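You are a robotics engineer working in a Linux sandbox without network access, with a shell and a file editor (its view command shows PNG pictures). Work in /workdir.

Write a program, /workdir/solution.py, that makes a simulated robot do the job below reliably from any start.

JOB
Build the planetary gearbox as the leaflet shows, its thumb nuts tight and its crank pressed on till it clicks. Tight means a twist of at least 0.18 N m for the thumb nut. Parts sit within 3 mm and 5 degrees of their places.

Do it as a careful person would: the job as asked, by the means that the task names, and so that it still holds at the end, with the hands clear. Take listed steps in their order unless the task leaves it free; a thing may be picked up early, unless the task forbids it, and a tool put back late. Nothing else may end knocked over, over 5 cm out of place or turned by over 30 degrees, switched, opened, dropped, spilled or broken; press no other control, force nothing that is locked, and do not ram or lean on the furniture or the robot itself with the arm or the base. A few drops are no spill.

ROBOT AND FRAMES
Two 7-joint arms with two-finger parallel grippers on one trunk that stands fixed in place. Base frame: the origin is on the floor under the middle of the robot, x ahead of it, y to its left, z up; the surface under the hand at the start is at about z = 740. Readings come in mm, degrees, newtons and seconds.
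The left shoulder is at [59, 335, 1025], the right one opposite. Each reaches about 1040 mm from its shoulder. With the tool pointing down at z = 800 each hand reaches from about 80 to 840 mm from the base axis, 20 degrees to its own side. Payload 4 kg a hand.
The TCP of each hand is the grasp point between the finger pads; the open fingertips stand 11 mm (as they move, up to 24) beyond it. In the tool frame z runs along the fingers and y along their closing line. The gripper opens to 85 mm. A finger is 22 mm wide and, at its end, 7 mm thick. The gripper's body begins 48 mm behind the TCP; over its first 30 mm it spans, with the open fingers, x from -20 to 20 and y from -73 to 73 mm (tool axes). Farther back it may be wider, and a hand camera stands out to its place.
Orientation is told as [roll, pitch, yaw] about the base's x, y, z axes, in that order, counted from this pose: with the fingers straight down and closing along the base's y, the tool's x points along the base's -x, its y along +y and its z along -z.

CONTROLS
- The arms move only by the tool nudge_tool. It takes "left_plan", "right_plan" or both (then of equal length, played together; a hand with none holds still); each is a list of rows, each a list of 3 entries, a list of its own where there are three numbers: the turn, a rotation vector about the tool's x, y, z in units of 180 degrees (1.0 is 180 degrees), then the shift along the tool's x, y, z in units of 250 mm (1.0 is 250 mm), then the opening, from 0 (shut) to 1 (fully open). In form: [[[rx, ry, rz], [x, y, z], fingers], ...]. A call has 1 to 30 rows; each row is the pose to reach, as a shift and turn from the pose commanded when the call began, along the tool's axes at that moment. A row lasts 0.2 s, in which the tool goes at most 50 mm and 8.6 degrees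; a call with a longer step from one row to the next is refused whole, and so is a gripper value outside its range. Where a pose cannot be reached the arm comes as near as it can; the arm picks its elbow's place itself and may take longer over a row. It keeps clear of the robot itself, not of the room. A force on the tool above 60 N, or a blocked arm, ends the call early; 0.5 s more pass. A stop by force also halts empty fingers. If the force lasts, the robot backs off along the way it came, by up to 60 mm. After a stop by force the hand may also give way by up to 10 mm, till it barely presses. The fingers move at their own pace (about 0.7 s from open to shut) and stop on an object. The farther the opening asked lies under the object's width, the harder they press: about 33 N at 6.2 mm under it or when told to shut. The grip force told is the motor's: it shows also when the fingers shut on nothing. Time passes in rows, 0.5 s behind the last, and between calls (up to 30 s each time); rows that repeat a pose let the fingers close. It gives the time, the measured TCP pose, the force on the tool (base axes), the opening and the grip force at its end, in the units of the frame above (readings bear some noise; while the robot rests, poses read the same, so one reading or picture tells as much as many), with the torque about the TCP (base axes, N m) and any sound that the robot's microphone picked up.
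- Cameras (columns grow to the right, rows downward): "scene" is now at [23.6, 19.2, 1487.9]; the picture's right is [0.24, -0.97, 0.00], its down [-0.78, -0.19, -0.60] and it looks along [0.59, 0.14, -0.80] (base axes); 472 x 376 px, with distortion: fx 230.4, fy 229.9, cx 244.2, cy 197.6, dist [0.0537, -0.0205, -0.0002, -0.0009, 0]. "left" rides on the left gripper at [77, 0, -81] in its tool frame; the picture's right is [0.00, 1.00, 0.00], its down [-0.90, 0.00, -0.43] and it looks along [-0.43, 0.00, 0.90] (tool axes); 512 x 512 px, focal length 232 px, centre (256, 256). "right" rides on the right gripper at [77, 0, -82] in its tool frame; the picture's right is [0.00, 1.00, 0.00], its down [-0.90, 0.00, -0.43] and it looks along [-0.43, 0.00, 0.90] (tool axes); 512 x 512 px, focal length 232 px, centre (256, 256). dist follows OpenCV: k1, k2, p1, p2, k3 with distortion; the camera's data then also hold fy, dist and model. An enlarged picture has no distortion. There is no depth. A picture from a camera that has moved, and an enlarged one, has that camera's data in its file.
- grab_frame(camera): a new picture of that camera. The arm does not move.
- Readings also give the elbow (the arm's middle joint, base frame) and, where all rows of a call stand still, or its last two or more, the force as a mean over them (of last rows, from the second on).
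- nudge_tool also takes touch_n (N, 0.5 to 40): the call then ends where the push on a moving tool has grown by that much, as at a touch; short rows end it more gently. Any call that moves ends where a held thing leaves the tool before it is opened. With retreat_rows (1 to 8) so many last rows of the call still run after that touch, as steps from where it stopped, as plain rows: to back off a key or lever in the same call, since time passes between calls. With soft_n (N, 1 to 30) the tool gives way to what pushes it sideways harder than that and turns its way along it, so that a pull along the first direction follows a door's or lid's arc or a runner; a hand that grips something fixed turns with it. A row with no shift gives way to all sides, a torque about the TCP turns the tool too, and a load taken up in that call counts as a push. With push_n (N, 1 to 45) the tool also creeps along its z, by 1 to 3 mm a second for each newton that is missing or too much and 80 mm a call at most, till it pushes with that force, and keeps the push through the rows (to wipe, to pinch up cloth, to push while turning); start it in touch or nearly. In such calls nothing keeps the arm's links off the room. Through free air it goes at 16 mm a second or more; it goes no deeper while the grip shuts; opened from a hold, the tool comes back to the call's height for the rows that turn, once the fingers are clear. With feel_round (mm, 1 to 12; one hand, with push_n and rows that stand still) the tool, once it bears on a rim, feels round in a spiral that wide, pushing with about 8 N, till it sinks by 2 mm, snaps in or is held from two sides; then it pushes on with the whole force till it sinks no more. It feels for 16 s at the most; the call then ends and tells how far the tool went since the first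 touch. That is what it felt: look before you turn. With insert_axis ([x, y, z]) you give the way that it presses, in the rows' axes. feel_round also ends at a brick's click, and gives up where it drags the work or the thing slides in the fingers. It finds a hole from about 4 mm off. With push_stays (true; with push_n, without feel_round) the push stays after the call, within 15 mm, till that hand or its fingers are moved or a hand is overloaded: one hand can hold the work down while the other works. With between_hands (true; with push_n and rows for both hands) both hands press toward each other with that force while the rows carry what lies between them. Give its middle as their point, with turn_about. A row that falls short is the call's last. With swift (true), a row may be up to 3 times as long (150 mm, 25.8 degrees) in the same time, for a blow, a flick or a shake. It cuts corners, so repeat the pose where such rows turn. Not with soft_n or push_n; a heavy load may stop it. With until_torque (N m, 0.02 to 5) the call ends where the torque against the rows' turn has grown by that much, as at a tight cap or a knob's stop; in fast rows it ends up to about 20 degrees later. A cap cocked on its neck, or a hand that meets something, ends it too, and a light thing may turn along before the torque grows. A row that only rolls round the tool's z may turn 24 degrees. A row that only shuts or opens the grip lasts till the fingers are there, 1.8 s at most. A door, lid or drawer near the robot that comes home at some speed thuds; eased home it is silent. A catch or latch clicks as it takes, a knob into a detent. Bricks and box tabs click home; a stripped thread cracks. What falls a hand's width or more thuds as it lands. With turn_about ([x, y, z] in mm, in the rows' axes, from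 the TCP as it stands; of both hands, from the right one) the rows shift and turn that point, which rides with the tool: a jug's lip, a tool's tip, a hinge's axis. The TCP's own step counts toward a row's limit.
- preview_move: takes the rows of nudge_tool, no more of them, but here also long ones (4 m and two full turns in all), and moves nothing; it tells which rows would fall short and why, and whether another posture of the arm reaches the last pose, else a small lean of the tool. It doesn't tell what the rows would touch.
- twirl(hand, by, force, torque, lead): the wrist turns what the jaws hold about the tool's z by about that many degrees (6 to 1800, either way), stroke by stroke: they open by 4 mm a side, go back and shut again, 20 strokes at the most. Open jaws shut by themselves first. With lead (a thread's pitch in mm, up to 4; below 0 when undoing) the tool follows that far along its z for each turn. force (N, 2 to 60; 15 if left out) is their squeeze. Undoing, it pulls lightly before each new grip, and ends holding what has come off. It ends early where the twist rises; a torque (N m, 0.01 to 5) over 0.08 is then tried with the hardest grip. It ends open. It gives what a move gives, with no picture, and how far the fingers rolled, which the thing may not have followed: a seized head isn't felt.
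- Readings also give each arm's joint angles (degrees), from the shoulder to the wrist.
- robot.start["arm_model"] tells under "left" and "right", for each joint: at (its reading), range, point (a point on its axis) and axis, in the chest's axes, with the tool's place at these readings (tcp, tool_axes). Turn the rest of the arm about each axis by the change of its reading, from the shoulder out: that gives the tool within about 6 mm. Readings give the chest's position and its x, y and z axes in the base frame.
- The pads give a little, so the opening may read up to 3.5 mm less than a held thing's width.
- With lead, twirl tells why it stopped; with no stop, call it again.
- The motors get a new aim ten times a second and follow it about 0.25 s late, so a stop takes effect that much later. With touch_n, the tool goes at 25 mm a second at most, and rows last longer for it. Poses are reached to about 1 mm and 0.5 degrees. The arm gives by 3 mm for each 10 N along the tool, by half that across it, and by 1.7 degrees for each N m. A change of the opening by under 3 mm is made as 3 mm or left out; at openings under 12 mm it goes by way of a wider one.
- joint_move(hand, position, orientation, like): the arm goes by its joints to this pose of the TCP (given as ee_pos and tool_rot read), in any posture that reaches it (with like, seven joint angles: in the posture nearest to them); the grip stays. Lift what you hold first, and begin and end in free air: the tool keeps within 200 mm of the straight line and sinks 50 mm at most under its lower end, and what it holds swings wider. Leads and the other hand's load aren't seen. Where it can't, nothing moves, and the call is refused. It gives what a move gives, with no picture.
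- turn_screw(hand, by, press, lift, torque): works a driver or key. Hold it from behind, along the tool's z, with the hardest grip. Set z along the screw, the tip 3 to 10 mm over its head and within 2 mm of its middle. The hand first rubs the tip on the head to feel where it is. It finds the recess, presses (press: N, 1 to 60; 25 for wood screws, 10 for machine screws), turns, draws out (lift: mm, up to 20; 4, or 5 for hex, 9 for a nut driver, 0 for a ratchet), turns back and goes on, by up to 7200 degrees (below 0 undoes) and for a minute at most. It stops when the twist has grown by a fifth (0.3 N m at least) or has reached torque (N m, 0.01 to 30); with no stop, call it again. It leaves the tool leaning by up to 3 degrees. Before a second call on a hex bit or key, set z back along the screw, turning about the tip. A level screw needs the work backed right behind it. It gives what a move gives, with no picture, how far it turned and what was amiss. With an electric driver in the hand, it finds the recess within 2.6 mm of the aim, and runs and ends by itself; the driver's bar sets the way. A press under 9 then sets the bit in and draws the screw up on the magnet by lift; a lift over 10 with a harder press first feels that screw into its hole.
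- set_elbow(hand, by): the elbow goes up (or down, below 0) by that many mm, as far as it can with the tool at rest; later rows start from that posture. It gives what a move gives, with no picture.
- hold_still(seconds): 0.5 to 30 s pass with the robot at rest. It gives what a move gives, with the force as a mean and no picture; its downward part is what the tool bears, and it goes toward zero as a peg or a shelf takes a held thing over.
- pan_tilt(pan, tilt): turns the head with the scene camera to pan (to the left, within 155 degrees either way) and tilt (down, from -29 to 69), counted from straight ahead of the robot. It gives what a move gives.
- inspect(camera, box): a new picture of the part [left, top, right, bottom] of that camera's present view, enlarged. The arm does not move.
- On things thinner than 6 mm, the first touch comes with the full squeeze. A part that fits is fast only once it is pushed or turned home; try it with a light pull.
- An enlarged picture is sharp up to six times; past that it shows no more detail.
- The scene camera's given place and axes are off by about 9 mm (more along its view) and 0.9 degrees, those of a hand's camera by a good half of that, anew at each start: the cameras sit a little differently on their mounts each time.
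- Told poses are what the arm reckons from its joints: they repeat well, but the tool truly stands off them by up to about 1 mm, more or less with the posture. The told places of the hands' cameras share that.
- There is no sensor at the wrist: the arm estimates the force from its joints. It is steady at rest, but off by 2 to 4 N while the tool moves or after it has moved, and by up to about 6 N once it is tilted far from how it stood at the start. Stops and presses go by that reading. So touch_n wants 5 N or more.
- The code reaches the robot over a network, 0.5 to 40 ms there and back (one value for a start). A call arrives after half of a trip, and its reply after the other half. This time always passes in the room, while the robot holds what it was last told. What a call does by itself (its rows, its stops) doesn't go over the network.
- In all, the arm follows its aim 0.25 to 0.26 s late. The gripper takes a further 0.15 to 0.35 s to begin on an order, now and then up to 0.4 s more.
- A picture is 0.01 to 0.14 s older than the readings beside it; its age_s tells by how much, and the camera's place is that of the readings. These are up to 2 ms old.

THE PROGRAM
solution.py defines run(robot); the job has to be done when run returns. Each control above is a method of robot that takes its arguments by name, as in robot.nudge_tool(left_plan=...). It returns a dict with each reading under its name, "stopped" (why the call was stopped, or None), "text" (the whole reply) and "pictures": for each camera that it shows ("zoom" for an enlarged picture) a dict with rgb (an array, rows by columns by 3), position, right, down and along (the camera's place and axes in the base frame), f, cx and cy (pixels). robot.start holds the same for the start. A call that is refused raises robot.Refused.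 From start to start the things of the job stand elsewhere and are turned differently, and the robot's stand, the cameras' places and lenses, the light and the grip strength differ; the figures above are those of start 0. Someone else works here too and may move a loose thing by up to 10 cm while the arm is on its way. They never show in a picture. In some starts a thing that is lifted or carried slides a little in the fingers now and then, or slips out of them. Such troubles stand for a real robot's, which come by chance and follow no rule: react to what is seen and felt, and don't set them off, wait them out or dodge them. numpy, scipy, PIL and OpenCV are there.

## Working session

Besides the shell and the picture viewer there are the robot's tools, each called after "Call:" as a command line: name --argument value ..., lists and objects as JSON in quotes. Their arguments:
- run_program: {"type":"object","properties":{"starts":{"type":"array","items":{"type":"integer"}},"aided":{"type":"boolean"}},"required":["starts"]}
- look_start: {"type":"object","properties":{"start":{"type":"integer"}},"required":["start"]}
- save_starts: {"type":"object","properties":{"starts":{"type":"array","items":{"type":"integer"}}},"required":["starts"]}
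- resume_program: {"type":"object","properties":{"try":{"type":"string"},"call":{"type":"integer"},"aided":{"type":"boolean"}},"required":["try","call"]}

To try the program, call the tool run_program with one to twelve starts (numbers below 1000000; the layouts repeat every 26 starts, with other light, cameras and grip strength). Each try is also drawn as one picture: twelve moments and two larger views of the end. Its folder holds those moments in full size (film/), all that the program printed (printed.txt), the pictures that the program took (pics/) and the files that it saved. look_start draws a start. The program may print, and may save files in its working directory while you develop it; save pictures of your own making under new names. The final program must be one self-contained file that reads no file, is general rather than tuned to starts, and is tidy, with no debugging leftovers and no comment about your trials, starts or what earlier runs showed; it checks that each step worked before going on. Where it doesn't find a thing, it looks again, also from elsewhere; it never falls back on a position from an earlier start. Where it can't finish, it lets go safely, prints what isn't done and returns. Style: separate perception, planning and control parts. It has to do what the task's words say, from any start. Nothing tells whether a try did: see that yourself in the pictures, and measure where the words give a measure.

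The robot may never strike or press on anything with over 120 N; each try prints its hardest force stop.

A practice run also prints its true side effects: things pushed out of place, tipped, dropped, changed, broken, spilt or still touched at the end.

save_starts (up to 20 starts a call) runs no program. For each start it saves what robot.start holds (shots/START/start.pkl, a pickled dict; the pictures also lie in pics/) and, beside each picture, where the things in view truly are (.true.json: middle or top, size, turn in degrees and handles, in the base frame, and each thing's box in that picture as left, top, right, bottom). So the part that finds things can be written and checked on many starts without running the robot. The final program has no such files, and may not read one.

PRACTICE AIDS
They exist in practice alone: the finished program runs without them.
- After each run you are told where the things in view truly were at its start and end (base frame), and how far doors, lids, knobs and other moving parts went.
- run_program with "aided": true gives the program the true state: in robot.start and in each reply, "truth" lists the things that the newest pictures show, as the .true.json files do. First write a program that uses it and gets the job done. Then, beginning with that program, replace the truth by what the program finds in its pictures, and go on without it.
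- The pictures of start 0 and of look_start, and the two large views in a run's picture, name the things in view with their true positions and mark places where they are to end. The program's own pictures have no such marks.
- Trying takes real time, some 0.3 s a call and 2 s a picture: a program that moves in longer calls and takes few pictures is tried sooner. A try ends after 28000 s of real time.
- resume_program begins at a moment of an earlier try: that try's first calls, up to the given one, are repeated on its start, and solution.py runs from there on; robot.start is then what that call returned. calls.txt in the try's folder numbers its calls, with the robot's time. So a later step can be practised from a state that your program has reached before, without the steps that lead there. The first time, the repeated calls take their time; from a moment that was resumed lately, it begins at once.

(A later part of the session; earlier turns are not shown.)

View /workdir/pics/sheet.png

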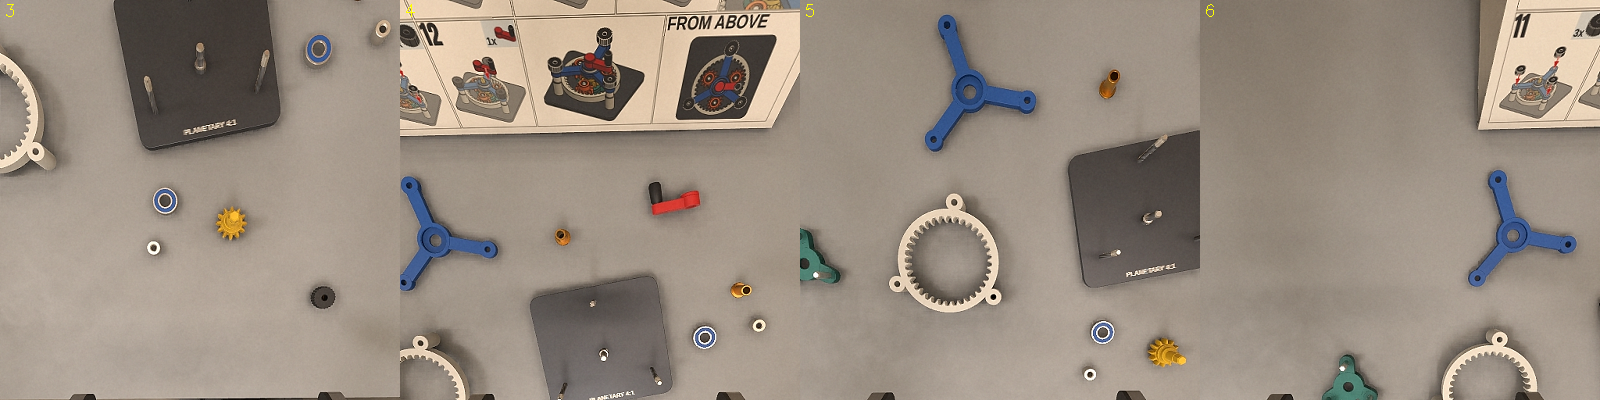

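```bash
cd /workdir && wc -l src/*.py && ls runs | tail
```

```text
  121 src/a_head.py
  193 src/b_solids.py
  215 src/c_kit.py
  172 src/d_fit.py
  249 src/e_spot.py
  365 src/f_plan.py
   93 src/g_control.py
  260 src/h_job.py
 1668 total
009_start12
009_start2
009_start4
009_start5
009_start7
010_start10
010_start11
010_start3
010_start4
011_start11
```

```bash
cd /workdir && cat src/a_head.py src/b_solids.py src/c_kit.py
```

```text
"""Builds the planetary gearbox of the leaflet.

The file has five parts: geometry, the shapes of the kit, perception, planning and control;
the job at the end ties them together. Lengths are in mm, angles in degrees, forces in N.
"""
import functools
import itertools
import math

import cv2
import numpy as np
from scipy import ndimage, optimize
from scipy.spatial.transform import Rotation


# ======================================================================================
# Geometry
# ======================================================================================

TABLE_Z = 740.0
UP = np.array([0.0, 0.0, 1.0])
TOOL_DOWN = np.diag([-1.0, 1.0, -1.0])


def turn(axis, angle):
    """Rotation matrix about an axis."""
    axis = np.asarray(axis, float)
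    return Rotation.from_rotvec(axis / np.linalg.norm(axis) * angle, degrees=True).as_matrix()


def rotation_vector(matrix):
    return Rotation.from_matrix(matrix).as_rotvec(degrees=True)


def angle_between(a, b):
    """Angle of the turn that takes one rotation matrix to another."""
    return float(np.linalg.norm(rotation_vector(a.T @ b)))


def wrap(angle, period=360.0):
    return (angle + period / 2) % period - period / 2


def heading(angle):
    """Level unit vector at an angle from the x axis."""
    return np.array([math.cos(math.radians(angle)), math.sin(math.radians(angle)), 0.0])


def bearing_of(vector):
    return math.degrees(math.atan2(vector[1], vector[0]))


def level_distance(a, b):
    return math.hypot(a[0] - b[0], a[1] - b[1])


class Pose:
    """A rigid placement: rotation matrix R and origin p."""

    def __init__(self, p=(0.0, 0.0, 0.0), R=None):
        self.p = np.array(p, float)
        self.R = np.eye(3) if R is None else np.array(R, float)

    @staticmethod
    def upright(p, yaw=0.0):
        return Pose(p, turn(UP, yaw))

    def __matmul__(self, other):
        return Pose(self.apply(other.p), self.R @ other.R)

    def apply(self, points):
        return np.asarray(points, float) @ self.R.T + self.p

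    def local(self, points):
        return (np.asarray(points, float) - self.p) @ self.R

    def inverse(self):
        return Pose(-self.R.T @ self.p, self.R.T)

    def shifted(self, shift):
        return Pose(self.p + shift, self.R)

    def raised(self, height):
        return self.shifted(UP * height)

    def turned(self, rotation, about=None):
        about = self.p if about is None else np.asarray(about, float)
        return Pose(about + rotation @ (self.p - about), rotation @ self.R)

    @property
    def yaw(self):
        return math.degrees(math.atan2(self.R[1, 0] - self.R[0, 1], self.R[0, 0] + self.R[1, 1]))

    @property
    def lean(self):
        """Angle of the z axis from the vertical."""
        return math.degrees(math.acos(np.clip(self.R[2, 2], -1, 1)))



def attitude(facing, tilt=(0.0, 0.0, 0.0)):
    """Tool axes with the camera's side facing one way, and the fingers tilted by a level rotation vector."""
    return Rotation.from_rotvec(tilt, degrees=True).as_matrix() @ turn(UP, facing + 180) @ TOOL_DOWN


def split_attitude(axes):
    """The facing and the tilt that attitude() takes to give these tool axes."""
    axis = np.cross(-UP, axes[:, 2])
    sine = np.linalg.norm(axis)
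    tilt = axis / max(sine, 1e-9) * math.degrees(math.atan2(sine, -axes[2, 2]))
    return bearing_of(Rotation.from_rotvec(-tilt, degrees=True).apply(axes[:, 0])), tilt


def tilt_toward(direction, angle):
    """The tilt that swings the fingertips toward a direction."""
    return heading(direction - 90) * angle


def upright_axes(axes):
    """The nearest axes whose z is vertical."""
    return turn(UP, Pose(R=axes).yaw)

# ======================================================================================
# Shapes: solids with a distance field and with edges that a camera can see
# ======================================================================================

def sample_polygon(corners, spacing):
    """Evenly spread points on a closed polygon, with the direction of their sides."""
    corners = np.asarray(corners, float)
    sides = np.roll(corners, -1, axis=0) - corners
    lengths = np.linalg.norm(sides, axis=1)
    ends = np.cumsum(lengths)
    count = max(8, round(ends[-1] / spacing))
    along = (np.arange(count) + 0.5) * ends[-1] / count
    side = np.searchsorted(ends, along)
    directions = sides[side] / lengths[side, None]
    return corners[side] + directions * (along - ends[side] + lengths[side])[:, None], directions


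def circle(radius, x=0.0, y=0.0, start=0.0, end=360.0, count=72):
    angles = np.radians(np.linspace(start, end, count, endpoint=end - start < 360))
    return np.c_[x + radius * np.cos(angles), y + radius * np.sin(angles)]


def turned_outline(outline, angle):
    return np.asarray(outline, float) @ turn(UP, angle)[:2, :2].T


def toothed_outline(flank, teeth):
    """Outline of a gear; flank lists (radius, half width) of a tooth from the inside out."""
    side = [(math.sqrt(r * r - w * w), w) for r, w in flank]
    tooth = [(x, -w) for x, w in side] + side[::-1]
    return np.vstack([turned_outline(tooth, 360 * i / teeth) for i in range(teeth)])


class Field:
    """Signed distance to a flat region; polygons within polygons are holes."""

    CELL = 0.1

    def __init__(self, *polygons):
        corners = np.vstack(polygons)
        self.low, self.high = corners.min(0) - 3, corners.max(0) + 3
        columns, rows = np.ceil((self.high - self.low) / self.CELL).astype(int) + 1
        inside = np.zeros((rows, columns), np.uint8)
        fine = [np.round((np.asarray(p) - self.low) / self.CELL * 16).astype(np.int32) for p in polygons]
        cv2.fillPoly(inside, fine, 1, shift=4)
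        outward = cv2.distanceTransform(1 - inside, cv2.DIST_L2, 5)
        inward = cv2.distanceTransform(inside, cv2.DIST_L2, 5)
        self.values = (outward - np.maximum(inward - 1, 0)) * self.CELL

    def __call__(self, a, b):
        a_in, b_in = np.clip(a, self.low[0], self.high[0]), np.clip(b, self.low[1], self.high[1])
        near = self.values[np.rint((b_in - self.low[1]) / self.CELL).astype(int),
                           np.rint((a_in - self.low[0]) / self.CELL).astype(int)]
        beyond = np.hypot(a - a_in, b - b_in)
        return np.where(beyond > 0, np.hypot(near, beyond), near)


class Prism:
    """An outline, with holes, drawn up from one height to another."""

    def __init__(self, outline, bottom, top, holes=(), edges=True):
        self.loops = [np.asarray(loop, float) for loop in (outline, *holes)]
        self.bottom, self.top, self.has_edges = bottom, top, edges
        self.field = Field(*self.loops)

    def distance(self, points):
        across = self.field(points[:, 0], points[:, 1])
        along = np.maximum(self.bottom - points[:, 2], points[:, 2] - self.top)
        return np.where((across > 0) & (along > 0), np.hypot(across, along), np.maximum(across, along))

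    def edges(self, spacing):
        if not self.has_edges:
            return []
        found = [level_edge(loop, z, spacing) for loop in self.loops for z in (self.bottom, self.top)]
        for loop in self.loops:
            ahead, behind = np.roll(loop, -1, axis=0) - loop, loop - np.roll(loop, 1, axis=0)
            cosine = (ahead * behind).sum(1) / np.linalg.norm(ahead, axis=1) / np.linalg.norm(behind, axis=1)
            found += [upright_edge(corner, self.bottom, self.top, spacing) for corner in loop[cosine < 0.7]]
        return found

    def contours(self, eye, spacing):
        return []


class Lathe:
    """A profile of (radius, height) turned about an upright axis."""

    def __init__(self, profile, at=(0.0, 0.0)):
        self.profile, self.at = np.asarray(profile, float), np.asarray(at, float)
        self.field = Field(np.where(self.profile[:, :1] > 0, self.profile, self.profile - [2, 0]))

    def distance(self, points):
        return self.field(np.hypot(*(points[:, :2] - self.at).T), points[:, 2])

    def edges(self, spacing):
        return [level_edge(circle(r, *self.at, count=180), z, spacing) for r, z in self.profile if r > 0]

    def contours(self, eye, spacing):
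        """The lines along which the cylinders turn away from the eye."""
        away = eye[:2] - self.at
        found = []
        for (r, z0), (r1, z1) in zip(self.profile, np.roll(self.profile, -1, axis=0)):
            if r == r1 and 0 < r < np.linalg.norm(away) and z1 - z0 > spacing:
                half = math.degrees(math.acos(r / np.linalg.norm(away)))
                found += [upright_edge(self.at + r * heading(bearing_of(away) + side * half)[:2], z0, z1, spacing)
                          for side in (-1, 1)]
        return found


def level_edge(outline, z, spacing):
    points, directions = sample_polygon(outline, spacing)
    return np.c_[points, np.full(len(points), z)], np.c_[directions, np.zeros(len(points))]


def upright_edge(corner, bottom, top, spacing):
    heights = np.arange(bottom + spacing / 2, top, spacing)
    return np.c_[np.tile(corner, (len(heights), 1)), heights], np.tile(UP, (len(heights), 1))


class Shape:
    """A union of solids. Marks are further (outline, height) pairs that show as edges."""

    def __init__(self, solids, spacing, marks=()):
        self.solids, self.spacing = solids, spacing
        edges = [level_edge(outline, z, spacing) for outline, z in marks]
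        for solid in solids:
            for points, directions in solid.edges(spacing):
                bare = np.ones(len(points), bool)
                for other in solids:
                    if other is not solid:
                        bare &= other.distance(points) > 0.11
                edges.append((points[bare], directions[bare]))
        self.points = np.vstack([points for points, _ in edges])
        self.directions = np.vstack([directions for _, directions in edges])
        self.middle = (self.points.min(0) + self.points.max(0)) / 2
        self.radius = float(np.linalg.norm(self.points - self.middle, axis=1).max())

    def distance(self, points):
        return np.min([solid.distance(points) for solid in self.solids], axis=0)

    def hides(self, points, eye, margin=-0.09):
        """Which of the points the shape hides from the eye; all in the shape's own frame."""
        rays = eye - points
        length = np.linalg.norm(rays, axis=1)
        rays /= length[:, None]
        nearest = ((self.middle - points) * rays).sum(1)
        miss = ((self.middle - points) ** 2).sum(1) - nearest ** 2
        half = np.sqrt(np.maximum((self.radius + 2) ** 2 - miss, 0))
        gone, end = np.maximum(nearest - half, 0.3), np.minimum(nearest + half, length)
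        hidden = np.zeros(len(points), bool)
        live = np.flatnonzero(gone < end)
        while len(live):
            room = self.distance(points[live] + rays[live] * gone[live, None])
            hidden[live] = room < margin
            gone[live] += np.maximum(room - max(margin, 0), 0.5)
            live = live[~hidden[live] & (gone[live] < end[live])]
        return hidden

    def edges_seen_from(self, eye):
        contours = [line for solid in self.solids for line in solid.contours(eye, self.spacing)]
        points = np.vstack([self.points] + [p for p, _ in contours])
        directions = np.vstack([self.directions] + [d for _, d in contours])
        seen = ~self.hides(points, eye)
        return points[seen], directions[seen]



class Group:
    """Shapes held together in fixed places; it can be fitted like a single shape."""

    def __init__(self, members):
        self.members = list(members)
        self.points = np.vstack([pose.apply(shape.points) for shape, pose in self.members])
        self.middle = (self.points.min(0) + self.points.max(0)) / 2
        self.radius = float(np.linalg.norm(self.points - self.middle, axis=1).max())

    def distance(self, points):
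        return np.min([shape.distance(pose.local(points)) for shape, pose in self.members], axis=0)

    def hides(self, points, eye, margin=-0.09):
        return np.any([shape.hides(pose.local(points), pose.local(eye), margin) for shape, pose in self.members], axis=0)

    def edges_seen_from(self, eye):
        found = []
        for index, (shape, pose) in enumerate(self.members):
            points, directions = shape.edges_seen_from(pose.local(eye))
            points, directions = pose.apply(points), directions @ pose.R.T
            for other, at in self.members[:index] + self.members[index + 1:]:
                seen = ~other.hides(at.local(points), at.local(eye))
                points, directions = points[seen], directions[seen]
            found.append((points, directions))
        return np.vstack([points for points, _ in found]), np.vstack([directions for _, directions in found])


# ======================================================================================
# The kit and the hand. Each part's origin is on its axis, at its underside.
# ======================================================================================

POST_ANGLES, POST_CIRCLE = (90, 210, 330), 62.0
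PIN_ANGLES, PIN_CIRCLE = (30, 150, 270), 30.0
PLATE_TOP = 10.0
CRANK_ARM = 38.0


def tube(outer, inner, height, chamfer=0.5, lead_in=0.5, bottom=0.0):
    return [(inner + lead_in, bottom), (outer - chamfer, bottom), (outer, bottom + chamfer), (outer, height - chamfer),
            (outer - chamfer, height), (inner + lead_in, height), (inner, height - lead_in), (inner, bottom + lead_in)]


def pin(radius, bottom, top, tip):
    return [(0, bottom), (radius, bottom), (radius, top - 1.6), (tip, top), (0, top)]


def around(radius, angles):
    return [radius * heading(angle)[:2] for angle in angles]


def gear_teeth():
    return Prism(toothed_outline([(12.1, 2.0), (13.4, 2.1), (15.0, 1.8), (17.2, 0.6)], 12), 1.2, 10.0)


def base_shape():
    corners = ((1, 1, 0), (-1, 1, 90), (-1, -1, 180), (1, -1, 270))
    plate = np.vstack([circle(12, 64 * x, 8 + 60 * y, start, start + 90, 7) for x, y, start in corners])
    shaft = [(0, PLATE_TOP), (5.9, PLATE_TOP), (5.9, 15.9), (5.0, 16.7), (3.9, 16.7), (3.9, 38.6), (2.7, 40.3), (0, 40.3)]
    posts = [Lathe(pin(2.85, PLATE_TOP, 64.2, 1.9), at) for at in around(POST_CIRCLE, POST_ANGLES)]
    return Shape([Prism(plate, 0, PLATE_TOP), Lathe(shaft), *posts], 0.8)


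def bearing_shape():
    seals = [(circle(radius), z) for radius in (8.0, 12.17) for z in (0, 8)]
    return Shape([Lathe(tube(14, 6.1, 8))], 0.6, seals)


def carrier_shape():
    arm = np.vstack([[(10, -9)], circle(9, PIN_CIRCLE, 0, -90, 90, 9), [(10, 9)]])
    return Shape([Lathe([(6.3, 0), (19, 0), (19, 11), (6.3, 11)])]
                 + [Prism(turned_outline(arm, angle), 0, 11) for angle in PIN_ANGLES]
                 + [Lathe(pin(3.9, 11, 35.2, 2.7), at) for at in around(PIN_CIRCLE, PIN_ANGLES)], 0.8)


def bush_shape():
    return Shape([Lathe([(4.15, 0), (9, 0), (9, 1.7), (8.7, 2), (6, 2), (6, 21.6), (5.6, 22), (4.5, 22), (4.15, 21.6)])], 0.5)


def planet_shape():
    return Shape([Lathe(tube(10.5, 6.2, 20.8)), gear_teeth()], 0.6)


def sun_shape():
    steps = [(0, 0), (11.5, 0), (11.5, 17.5), (11, 18), (9, 18), (9, 23), (8.5, 23.5), (5.9, 23.5), (5.9, 38.3), (5.4, 38.8), (0, 38.8)]
    return Shape([Lathe(steps), gear_teeth(), Prism(circle(5.4, count=6), 38.8, 47.8), Prism(circle(4.1, count=6), 47.8, 49)], 0.6)


def ring_shape():
    gaps = turned_outline(toothed_outline([(42.6, 2.85), (47.8, 0.75)], 36), 5)
    lugs = [Lathe([(3.25, 0), (9, 0), (9, 26.9), (3.25, 26.9)], at) for at in around(POST_CIRCLE, POST_ANGLES)]
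    return Shape([Prism(circle(55.1, count=180), 16, 26.9, [gaps]), *lugs], 1.2)


def spacer_shape():
    return Shape([Lathe(tube(7.5, 3.25, 12, lead_in=1.0))], 0.5)


def bridge_shape():
    arm = [(16, -7), (56, -7), (56, 7), (16, 7)]
    hub = [(7.1, 0), (19, 0), (19, 7.5), (15, 7.5), (14.2, 6.5), (14.2, 3), (7.1, 3)]
    return Shape([Lathe(hub)] + [Prism(turned_outline(arm, angle), 0, 7.2) for angle in POST_ANGLES]
                 + [Lathe([(3.3, 0), (9.5, 0), (9.5, 7.2), (3.3, 7.2)], at) for at in around(POST_CIRCLE, POST_ANGLES)], 1.0)


def nut_shape():
    knurl = np.vstack([turned_outline([(13, 0), 11.9 * heading(7.5)[:2]], 15 * i) for i in range(24)])
    return Shape([Prism(knurl, 2, 14, [circle(3.2)]), Lathe([(3, 0), (6, 0), (6, 2), (3, 2)])], 0.6)


def crank_shape():
    arm = np.vstack([[(5, -7)], circle(7, CRANK_ARM, 0, -90, 90, 13), [(5, 7)]])
    hub = Prism(circle(9), 0, 11, [circle(5.6, count=6)])
    cap = Lathe([(0, 11), (9, 11), (9, 13.4), (8.4, 14), (0, 14)])
    return Shape([hub, cap, Prism(arm, 0, 10), Lathe(pin(6, 10, 30, 4.6), (CRANK_ARM, 0))], 0.6)


class Grip:
    """A place to pinch a part: a point of it, how far the fingertips may pass that point, and the closing line.

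    With no closing line given, any line across the part's axis will do.
    """

    def __init__(self, point, depth, width, closing=None):
        self.point, self.depth, self.width, self.closing = np.asarray(point, float), depth, width, closing


def arm_grips(angles, radius, height, depth, width, across=90):
    return [Grip(radius * heading(a) + height * UP, depth, width, heading(a + across)) for a in angles]


class Kind:
    """A kind of part.

    period: the turn after which it looks the same; None where it is round.
    tumbles: the turns about its x axis that lead from standing upright to its other ways of lying.
    """

    def __init__(self, name, shape, colours, period, grips, tumbles=(), spare_grips=()):
        self.name, self.shape, self.colours, self.period = name, shape, colours.split(), period
        self.grips, self.spare_grips, self.tumbles = grips, list(spare_grips), tumbles
        self.radius = float(np.hypot(*shape.points[:, :2].T).max())
        self.height = float(shape.points[:, 2].max())
        self.outline_turns = (period or 0) > 60

    def resting(self, axes, spot, level=TABLE_Z):
        """The pose with these axes in which the part lies on a level with its middle over a spot."""
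        x, y = np.subtract(spot[:2], (axes @ self.shape.middle)[:2])
        return Pose([x, y, level - (self.shape.points @ axes[2]).min()], axes)


BASE = Kind("base", base_shape(), "grey", 360, [Grip((0, 0, 30), 10, 7.8)])
BEARING = Kind("bearing", bearing_shape(), "blue", None, [Grip((0, 0, 5.8), 4, 28)], (90,))
CARRIER = Kind("carrier", carrier_shape(), "teal", 120, arm_grips(PIN_ANGLES, 29, 7, 5, 18))
BUSH = Kind("bush", bush_shape(), "yellow", None, [Grip((0, 0, 16), 8, 12)], (98, 180))
PLANET = Kind("planet gear", planet_shape(), "orange", 30, [Grip((0, 0, 17.5), 4.5, 21)], (90, 124, 180))
SUN = Kind("sun gear", sun_shape(), "yellow", 60, [Grip((0, 0, 33), 7, 11.8)], (108,))
RING = Kind("ring gear", ring_shape(), "white", 120, arm_grips(POST_ANGLES, 56.7, 23, 7, 28.6, across=0))
SPACER = Kind("spacer", spacer_shape(), "steel white", None, [Grip((0, 0, 9), 6, 15)], (90,))
BRIDGE = Kind("bridge", bridge_shape(), "blue", 120, arm_grips(POST_ANGLES, 34, 5.2, 3.5, 14))
NUT = Kind("thumb nut", nut_shape(), "black", 15, [Grip((0, 0, 10.5), 7, 25.8)], (90, 180))
CRANK = Kind("crank", crank_shape(), "red", 360, [Grip((0, 0, 9), 6, 18, heading(90))], (90, -90),
             [Grip((CRANK_ARM, 0, 23), 5, 12), Grip((0, 0, 7), 7, 14, UP)])
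KINDS = (BASE, BEARING, CARRIER, BUSH, PLANET, SUN, RING, SPACER, BRIDGE, NUT, CRANK)

WRIST_LENGTH = 309.5


def rectangle(half_width, near, far):
    return [(-half_width, near), (half_width, near), (half_width, far), (-half_width, far)]


FINGER = Shape([Prism(rectangle(11, 0, 7), -38, 0), Prism(rectangle(7.5, 7, 13.5), -40, -6),
                Prism(rectangle(15, 0, 33), -62, -40), Prism(rectangle(20, -8, 45), -80, -62)], 3.0)


def fingertip(opening):
    """How far the fingertips stand beyond the TCP."""
    return float(np.interp(opening, (20, 30, 40, 50, 70, 85), (24.1, 23.4, 22.4, 20.8, 16.0, 10.6)))


def finger_solids(tool, opening):
    return [(FINGER, tool @ Pose.upright([0, side * opening / 2, fingertip(opening)], 90 - 90 * side)) for side in (1, -1)]


def box_points(low, high, spacing):
    """Points on the faces of a box."""
    lines = [np.linspace(a, b, math.ceil((b - a) / spacing) + 1) for a, b in zip(low, high)]
    points = np.stack(np.meshgrid(*lines), -1).reshape(-1, 3)
    return points[((points == low) | (points == high)).any(1)]


@functools.cache
def hand_points(opening):
    """Points on the fingers, and on the rest of the hand and the wrist, in the tool's frame."""
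    side, tip = opening / 2, fingertip(opening)
    finger = np.vstack([box_points((-11, side, tip - 38), (11, side + 7, tip), 3.0),
                        box_points((-7.5, side + 7, tip - 40), (7.5, side + 13.5, tip - 6), 4.0)])
    knuckle = max(side + 33, 60 + opening / 4)
    body = [box_points((-14, -side - 33, tip - 62), (14, side + 33, tip - 42), 6.0),
            box_points((-19, -(side + 33 + knuckle) / 2, -62), (19, (side + 33 + knuckle) / 2, tip - 62), 8.0),
            box_points((-19, -min(knuckle, 75), -95), (19, min(knuckle, 75), -55), 8.0),
            box_points((-58, -17, -124), (-33, 17, -83), 9.0),
            box_points((65, -16, -118), (99, 16, -83), 9.0),
            box_points((35, -45, -175), (80, 45, -130), 12.0)]
    body += [np.c_[circle(40 if z > -160 else 48, count=20), np.full(20, z)] for z in range(-98, -360, -15)]
    body = np.vstack(body)
    between = (np.abs(body[:, 1]) < side - 3) & (body[:, 2] > -48)
    return np.vstack([finger, finger * [1, -1, 1]]), body[~between]


class Step:
    """One part of the leaflet, and its seat in the base's frame.

    entry: the height of its underside at which it meets the tip of its shaft, pin or post.
    lets_go: how far above its seat it is released, where the fingers have no room to follow it.
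    """

    def __init__(self, label, kind, spot, height, entry, yaw=0.0, lets_go=0.0):
        self.label, self.kind, self.entry, self.lets_go = label, kind, entry, lets_go
        self.seat = Pose.upright([*spot, height], yaw)


def steps_at(kind, radius, angles, height, entry, yaw=0.0):
    return [Step(f"{kind.name} {number}", kind, spot, height, entry, yaw) for number, spot in enumerate(around(radius, angles), 1)]


AXIS = (0.0, 0.0)
LEAFLET = [
    Step("lower bearing", BEARING, AXIS, 10, 40),
    Step("carrier", CARRIER, AXIS, 13, 40),
    *steps_at(BUSH, PIN_CIRCLE, PIN_ANGLES, 24, 48),
    *steps_at(PLANET, PIN_CIRCLE, PIN_ANGLES, 26, 48, yaw=15),
    Step("sun gear", SUN, AXIS, 26, 48),
    Step("ring gear", RING, AXIS, 10, 64),
    *steps_at(SPACER, POST_CIRCLE, POST_ANGLES, 37, 64),
    Step("bridge", BRIDGE, AXIS, 49, 75),
    Step("upper bearing", BEARING, AXIS, 52, 75, lets_go=3.5),
    *steps_at(NUT, POST_CIRCLE, POST_ANGLES, 56.5, 64),
    Step("crank", CRANK, AXIS, 64, 75),
]
```

```bash
cd /workdir && cat src/d_fit.py src/e_spot.py
```

```text
# ======================================================================================
# Perception: pictures, and fitting a shape's edges to them
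# ======================================================================================

class Picture:
    """A hand camera's picture, with the pose and the opening that the hand had."""

    def __init__(self, data, arm, tool, opening):
        self.rgb = np.ascontiguousarray(data["rgb"])
        self.f, self.centre = data["f"], np.array([data["cx"], data["cy"]]) - 0.5
        self.arm, self.tool, self.opening = arm, tool, opening
        self.size = np.array(self.rgb.shape[1::-1])
        self._smooth = {}

    @property
    def camera(self):
        return self.tool @ self.arm.mount

    def project(self, points):
        local = self.camera.local(points)
        return self.centre + self.f * local[..., :2] / np.maximum(local[..., 2:], 1e-3)

    def on_level(self, pixels, z):
        """Where the rays through these pixels meet the height z."""
        flat = (np.asarray(pixels, float) - self.centre) / self.f
        rays = np.concatenate([flat, np.ones_like(flat[..., :1])], axis=-1) @ self.camera.R.T
        return self.camera.p + rays * (z - self.camera.p[2]) / np.minimum(rays[..., 2:], -1e-3)

    def shows(self, pixels, border=0):
        return ((pixels >= border) & (pixels <= self.size - 1 - border)).all(-1)

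    def pixel_size(self, point):
        return float(self.camera.local(point)[2]) / self.f

    def colours(self, pixels, blur=1.0):
        """Colours at an array of pixels of two axes."""
        if blur not in self._smooth:
            self._smooth[blur] = cv2.GaussianBlur(self.rgb.astype(np.float32), (0, 0), blur)
        pixels = pixels.astype(np.float32)
        return cv2.remap(self._smooth[blur], pixels[..., 0], pixels[..., 1], cv2.INTER_LINEAR,
                         borderMode=cv2.BORDER_REPLICATE)

    def contrast(self, pixels, normals, blur):
        """How strongly the colour changes across the given lines, from 0 to 1."""
        ahead = self.colours(pixels + normals * blur, blur)
        behind = self.colours(pixels - normals * blur, blur)
        step = np.linalg.norm(ahead - behind, axis=-1) / np.sqrt((ahead + behind).mean(-1) + 40)
        return step ** 2 / (step ** 2 + 0.8 ** 2)


class Trace:
    """The edges of a shape that one picture should show, and the edges found near them."""

    def __init__(self, shape, pose, picture, others=()):
        self.picture = picture
        eye = picture.camera.p
        points, directions = shape.edges_seen_from(pose.local(eye))
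        keep = picture.shows(picture.project(pose.apply(points)), 3)
        rays = points - pose.local(eye)
        keep &= np.abs((rays * directions).sum(1)) < 0.97 * np.linalg.norm(rays, axis=1)
        for other, at in (*others, *finger_solids(picture.tool, picture.opening)):
            keep[keep] = ~other.hides(at.local(pose.apply(points[keep])), at.local(eye),
                                      0.6 if other is FINGER else -0.09)
        self.points, self.directions = points[keep], directions[keep]
        self.aim(pose)

    def aim(self, pose):
        world = pose.apply(self.points)
        self.pixels = self.picture.project(world)
        along = self.picture.project(world + 0.05 * self.directions @ pose.R.T) - self.pixels
        self.normals = along[:, ::-1] * [1, -1] / np.linalg.norm(along, axis=1, keepdims=True)

    def scan(self, pose, reach):
        """Finds the edges within reach (mm) across each sample."""
        self.aim(pose)
        self.pixel = self.picture.pixel_size(pose.apply(self.points.mean(0)))
        count = int(reach / self.pixel) + 3
        offsets = np.arange(-count, count + 1.0)
        colours = self.picture.colours(self.pixels[:, None] + self.normals[:, None] * offsets[:, None])
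        step = np.linalg.norm(colours[:, 2:] - colours[:, :-2], axis=2) / np.sqrt(2 * colours[:, 1:-1].mean(2) + 40)
        before, here, after = step[:, :-2], step[:, 1:-1], step[:, 2:]
        peak = (here > before) & (here >= after)
        self.offsets = offsets[2:-2] + np.where(peak, 0.5 * (before - after) / np.minimum(before - 2 * here + after, -1e-6), 0)
        self.strengths = peak * here ** 3 / (here ** 3 + 0.6 ** 3)

    def residuals(self, pose, width):
        """For each sample: the way (mm) to its edge, the edge's weight, and the direction that closes the way."""
        camera = self.picture.camera
        world = pose.apply(self.points)
        moved = ((self.picture.project(world) - self.pixels) * self.normals).sum(1)
        gaps = self.offsets - moved[:, None]
        weights = self.strengths * np.exp(-0.5 * (gaps / max(width / self.pixel, 0.7)) ** 2)
        total = weights.sum(1)
        local = camera.local(world)
        pull = np.c_[self.normals, -(self.normals * local[:, :2]).sum(1) / local[:, 2]] @ camera.R.T
        gap = (weights * gaps).sum(1) / np.maximum(total, 1e-9) * local[:, 2] / self.picture.f
        return gap, total / (total + 0.2), pull

    def support(self, pose):
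        """The share of the samples that lie on an edge."""
        return float(np.mean(self.residuals(pose, 0.1)[1])) / 0.83 if len(self.points) else 0.0

    @staticmethod
    def rate(shape, pose, picture, others=()):
        trace = Trace(shape, pose, picture, others)
        if len(trace.points) <= 10:
            return 0.0
        trace.scan(pose, 0.6)
        return trace.support(pose)


def narrowing(reach):
    """Matching widths (mm) from coarse to fine."""
    return np.geomspace(reach / 2, 0.08, 22)


def fit_pose(shape, pose, pictures, spread, reach=1.0, others=(), about=None):
    """Refines a pose from the edges in the pictures; returns it with the share of edges found.

    spread tells how far it may be off along x, y, z (mm) and about them (degrees); 0 holds it.
    """
    spread = np.r_[spread[:3], np.radians(spread[3:])]
    free = spread > 0
    pivot = shape.middle if about is None else about
    total = np.zeros(6)
    for search in (reach, min(reach, 0.4)):
        traces = [trace for trace in (Trace(shape, pose, p, others) for p in pictures) if len(trace.points) > 10]
        if not traces:
            return pose, 0.0
        for trace in traces:
            trace.scan(pose, search * 1.5)
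        for width in narrowing(search):
            centre = pose.apply(pivot)
            normal, right = np.diag(spread[free] ** -2), -total[free] / spread[free] ** 2
            for trace in traces:
                gap, weight, pull = trace.residuals(pose, width)
                rows = np.c_[pull, np.cross(pose.apply(trace.points) - centre, pull)][:, free]
                weight = weight / 0.4 ** 2
                normal += rows.T @ (rows * weight[:, None])
                right += rows.T @ (gap * weight)
            step = np.zeros(6)
            step[free] = np.linalg.solve(normal, right)
            total += step
            pose = pose.turned(Rotation.from_rotvec(step[3:]).as_matrix(), centre).shifted(step[:3])
    return pose, float(np.mean([trace.support(pose) for trace in traces]))


def search_pose(shape, pose, picture, shifts, turns=(0.0,), others=(), axis=UP, about=None):
    """The best of a grid of poses: each of the shifts with each of the turns about the axis."""
    shifts = np.asarray(shifts, float)
    pixel = picture.pixel_size(pose.apply(shape.middle))
    steps = np.linalg.norm(shifts[1:] - shifts[0], axis=1)
    blur = max(1.0, round(0.4 * steps.min() / pixel)) if len(steps) else 1.5
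    best = (-1.0, pose)
    for angle in turns:
        turned = pose.turned(turn(axis, angle), about)
        trace = Trace(shape, turned, picture, others)
        if len(trace.points) < 10:
            continue
        some = slice(None, None, max(1, len(trace.points) // 350))
        pixels = picture.project(turned.apply(trace.points[some])[None] + shifts[:, None])
        scores = picture.contrast(pixels, trace.normals[some], blur).mean(1)
        if scores.max() > best[0]:
            best = (float(scores.max()), turned.shifted(shifts[scores.argmax()]))
    return best[1], best[0]


def shift_grid(reach, step, first=(1, 0, 0), second=(0, 1, 0)):
    line = np.arange(-round(reach / step), round(reach / step) + 1) * step
    return np.array([a * np.asarray(first) + b * np.asarray(second) for a in line for b in line])



# ======================================================================================
# Perception: the table, the parts that lie on it, and what else stands there
# ======================================================================================

class Thing:
    """A part as it was last seen. Its rating tells how well it was seen."""

    def __init__(self, kind, pose, rating=1.0):
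        self.kind, self.pose, self.rating = kind, pose, rating

    @property
    def solid(self):
        return self.kind.shape, self.pose

    @property
    def middle(self):
        return self.pose.apply(self.kind.shape.middle)

    @property
    def points(self):
        return self.pose.apply(self.kind.shape.points)


def disc(radius):
    return cv2.getStructuringElement(cv2.MORPH_ELLIPSE, (2 * radius + 1, 2 * radius + 1))


def grown(mask, radius):
    return cv2.dilate(mask.astype(np.uint8), disc(radius)) > 0


def opened(mask, radius):
    return cv2.morphologyEx(mask.astype(np.uint8), cv2.MORPH_OPEN, disc(radius)) > 0


def closed(mask, radius):
    return ~opened(~mask, radius)


def outline_of(picture, shape, pose):
    """The convex outline that a shape has in a picture."""
    return cv2.convexHull(np.clip(picture.project(pose.apply(shape.points)), -2000, 2000).astype(np.float32))


def silhouette(picture, shape, pose):
    corners = np.rint(outline_of(picture, shape, pose)).astype(np.int32)
    return cv2.fillConvexPoly(np.zeros(picture.size[::-1], np.uint8), corners, 1) > 0


def centroid(outline):
    moments = cv2.moments(outline)
    return np.array([moments["m10"], moments["m01"]]) / max(moments["m00"], 1e-6)


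def overlap(first, second):
    """The area that two convex outlines share, as a part of the area that they cover."""
    shared = cv2.intersectConvexConvex(first, second)[0]
    return max(shared, 0.0) / (cv2.contourArea(first) + cv2.contourArea(second) - shared)


def touching(mask, seeds):
    """The connected pieces of a mask that hold one of the seeds."""
    labels = cv2.connectedComponents(mask.astype(np.uint8))[1]
    return mask & np.isin(labels, labels[mask & seeds])


class Overview:
    """A picture from high above, split into the bare table and patches of the kit's colours."""

    HUES = {"red": (-25, 14), "orange": (14, 36), "yellow": (36, 75), "teal": (140, 195), "blue": (195, 260)}

    def __init__(self, picture):
        self.picture = picture
        logs = cv2.GaussianBlur(np.log(picture.rgb + np.float32(10)), (0, 0), 1.4)
        slope = np.sqrt((cv2.Sobel(logs, -1, 1, 0) ** 2 + cv2.Sobel(logs, -1, 0, 1) ** 2).mean(2)) / 8
        flat = ~grown(slope > max(0.014, 3.2 * np.percentile(slope, 35)), 1)
        _, labels, stats, _ = cv2.connectedComponentsWithStats(flat.astype(np.uint8), connectivity=4)
        table = labels == 1 + stats[1:, cv2.CC_STAT_AREA].argmax()
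        red, green, blue = np.moveaxis(logs - self.spread_out(logs, table), 2, 0)
        light = (red + green + blue) / 3
        across, up = red - (green + blue) / 2, (green - blue) * math.sqrt(0.75)
        self.tint, hue = np.hypot(across, up), np.degrees(np.arctan2(up, across))
        shade = (slope < 0.05) & (self.tint < 0.15) & (light < 0.06) & (light > -0.55)
        for _ in range(8):
            table |= grown(table, 1) & shade
        self.bare = closed(table, 2)
        coloured = ~self.bare & (self.tint > 0.33)
        self.masks = {name: coloured & ((hue - low) % 360 < high - low) for name, (low, high) in self.HUES.items()}
        plain = ~self.bare & ~grown(opened(coloured, 1), 3)
        self.masks["white"] = opened(plain & (light > 0.13), 1)
        black = opened(closed(plain & (light < -0.42), 2), 3)
        handle = touching(black, grown(opened(self.masks["red"], 2), 7))
        self.masks["red"] = closed(self.masks["red"] | handle, 4)
        self.masks["black"] = black & ~handle
        islands = opened(~self.bare, 4)
        self.masks["steel"] = ~grown(~islands | touching(islands, opened(coloured, 1) | opened(black, 8)), 2)
        self.masks["grey"] = opened(~self.bare, 22)

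    @staticmethod
    def spread_out(values, known):
        """A smooth field through the values that are known."""
        known = known.astype(np.float32)
        small = [cv2.resize(a, None, fx=1 / 8, fy=1 / 8, interpolation=cv2.INTER_AREA) for a in (values * known[..., None], known)]
        total, weight = [cv2.GaussianBlur(a, (0, 0), 3) + 0.01 * cv2.GaussianBlur(a, (0, 0), 15) for a in small]
        return cv2.resize(total / (weight[..., None] + 1e-9), known.shape[::-1])

    def patches(self, colour):
        """Hulls of the patches of a colour that lie whole in the picture, with table round them."""
        mask = closed(self.masks[colour], 2) if colour in self.HUES else self.masks[colour]
        for outline in cv2.findContours(mask.astype(np.uint8), cv2.RETR_EXTERNAL, cv2.CHAIN_APPROX_NONE)[0]:
            if cv2.contourArea(outline) > 50 and self.picture.shows(outline, 2).all():
                hull = cv2.convexHull(outline.astype(np.float32))
                rim, along = sample_polygon(hull[:, 0], 3)
                columns, rows = np.clip(rim + 11 * along[:, ::-1] * [1, -1], 0, self.picture.size - 1).astype(int).T
                if self.bare[rows, columns].mean() > 0.45:
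                    yield hull

    def parts(self, kinds):
        found = []
        for colour in self.masks:
            for patch in self.patches(colour):
                guesses = [self.explain(patch, kind) for kind in kinds if colour in kind.colours]
                found += sorted(filter(None, guesses), key=lambda thing: -thing.rating)[:1]
        return found

    def likely_poses(self, patch, kind, tumble):
        """The few poses, in one way of lying, whose outlines are most like the patch."""
        picture, ranked = self.picture, []
        middle = picture.on_level(centroid(patch), TABLE_Z + kind.shape.middle[2])
        for yaw in np.arange(0, 360 if tumble % 180 else kind.period if kind.outline_turns else 1, 7.5):
            pose = kind.resting(turn(UP, yaw) @ turn((1, 0, 0), tumble), middle)
            pose = pose.shifted(middle - picture.on_level(centroid(outline_of(picture, kind.shape, pose)), middle[2]))
            ranked.append((overlap(patch, outline_of(picture, kind.shape, pose)), yaw, pose))
        chosen = []
        for share, yaw, pose in sorted(ranked, key=lambda entry: -entry[0]):
            if share > 0.45 and all(abs(wrap(yaw - other, 360 if tumble else kind.period or 360)) > 70 for other, _ in chosen):
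                chosen.append((yaw, pose))
        return [pose for _, pose in chosen[:4]]

    def explain(self, patch, kind):
        """The part of this kind that accounts for the patch, if there is one."""
        best = Thing(kind, None, 0.3)
        for tumble in (0, *kind.tumbles):
            for pose in self.likely_poses(patch, kind, tumble):
                pose, support = settle(kind, pose, self.picture, reach=4 + kind.radius / 12, turns=8 if kind.outline_turns else 30)
                rating = support * math.sqrt(overlap(patch, outline_of(self.picture, kind.shape, pose)))
                if rating > best.rating + (0.05 if tumble else 0):
                    best = Thing(kind, pose, rating)
            if best.rating > 0.5 and kind is not CRANK:
                break
        return best if best.pose else None


def settle(kind, pose, picture, reach, turns=0.0, others=()):
    """Finds a part that rests within reach (mm) and within so many degrees of a pose; also gives the share of edges found."""
    level = abs(pose.R[2, 2]) > 0.94
    period = (kind.period or 0) if level else 360
    span = min(turns, period / 2)
    step = max(reach / 5, 0.5)
    count = math.ceil(span / np.clip(math.degrees(1.5 * step / kind.shape.radius), 2, 10))
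    pose, _ = search_pose(kind.shape, pose, picture, shift_grid(reach, step), np.linspace(-span, span, 2 * count + 1),
                          others, about=pose.apply(kind.shape.middle))
    rocking = 0 if level else 2
    return fit_pose(kind.shape, pose, [picture], (3, 3, 0.3, rocking, rocking, 5 if period else 0), max(1.5 * step, 1), others)


def fit_held(kind, pose, picture):
    """Finds a part in the fingers near the pose that it is expected in; also gives the share of edges found."""
    return fit_pose(kind.shape, pose, [picture], (0.5, 0.5, 0.3, 0.3, 0.3, 3 if kind.period else 0), 1.2)


class ObstacleMap:
    """How high things that are not of the kit may stand over each cell of the table.

    Whatever lies on the way from a camera to a bit of bare table is free. The only tall things
    are leaflets on stands, whose fronts lean away from the robot.
    """

    CELL, CEILING, UNSEEN = 5.0, 350.0, 70.0
    FRONT_STEP, FRONT_SLOPE = 45.0, 2.2
    LOW, HIGH = np.array([150.0, -650.0]), np.array([1150.0, 800.0])

    def __init__(self):
        xs, ys = (np.arange(low, high + 1, self.CELL) for low, high in zip(self.LOW, self.HIGH))
        self.cells = np.stack(np.meshgrid(xs, ys, indexing="ij"), -1)
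        self.free_from = np.full(self.cells.shape[:2], self.CEILING)
        self.seen = np.zeros(self.cells.shape[:2], bool)
        self._room = None

    def carve(self, overview, solids):
        """Takes in a picture; the given solids are accounted for elsewhere, and count as table."""
        picture, bare = overview.picture, overview.bare.copy()
        for shape, pose in solids:
            bare |= grown(silhouette(picture, shape, pose), 7)
        taken = opened(~bare, 3)
        fingers = np.any([silhouette(picture, *finger) for finger in finger_solids(picture.tool, picture.opening)], axis=0)
        fingers = grown(fingers, 12)
        for height in np.arange(0, self.CEILING - 40, 10):
            pixels = picture.project(np.dstack([self.cells, np.full(self.cells.shape[:2], TABLE_Z + height)]))
            columns, rows = np.moveaxis(np.rint(np.clip(pixels, 0, picture.size - 1)).astype(int), 2, 0)
            shown = picture.shows(pixels) & ~fingers[rows, columns]
            self.free_from = np.where(shown & ~taken[rows, columns], np.minimum(self.free_from, height), self.free_from)
            self.seen |= shown
        self._room = None

    @property
    def heights(self):
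        heights = np.where(self.seen, self.free_from, self.UNSEEN)
        rows = np.arange(len(heights))[:, None]
        behind_front = rows - np.maximum.accumulate(np.where((heights == 0) | ~self.seen, rows, 0), axis=0)
        return np.minimum(heights, np.maximum(self.FRONT_STEP + self.FRONT_SLOPE * self.CELL * behind_front, ~self.seen * self.UNSEEN))

    def index(self, points):
        index = np.rint((points - np.r_[self.LOW, TABLE_Z]) / self.CELL).astype(int)
        return np.clip(index, 0, np.r_[self.cells.shape[:2], self.CEILING / self.CELL].astype(int) - 1).T

    def room(self, points):
        """The distance from the nearest of the points to an obstacle."""
        if self._room is None:
            filled = np.arange(0, self.CEILING, self.CELL) < self.heights[..., None]
            self._room = (ndimage.distance_transform_edt(~filled).astype(np.float32) - 0.5) * self.CELL
        return float(self._room[tuple(self.index(points))].min())

    def is_bare(self, points):
        """Whether the table was seen bare under all of the points."""
        return not self.free_from[tuple(self.index(points)[:2])].any()


def calibrate_mount(arm, sightings, height):
    """Where the camera truly sits on the hand, and the largest miss (mm) that this leaves.

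    sightings pairs tool poses with where the camera saw one fixed point, which is at the given height.
    """
    told = arm.mount

    def mount_for(x):
        return told @ Pose(x[:3], Rotation.from_rotvec(x[3:6], degrees=True).as_matrix())

    def misses(x):
        for tool, seen in sightings:
            miss = (tool @ mount_for(x)).local([x[6], x[7], height]) - seen
            ray = seen / np.linalg.norm(seen)
            yield miss - 0.93 * ray * (miss @ ray)

    start = np.r_[np.zeros(6), np.mean([(tool @ told).apply(seen) for tool, seen in sightings], axis=0)[:2]]
    best = optimize.least_squares(lambda x: np.r_[np.ravel(list(misses(x))) / 0.12, x[:3] / 5, x[3:6] / 0.8], start).x
    return mount_for(best), float(np.linalg.norm(list(misses(best)), axis=1).max())
```

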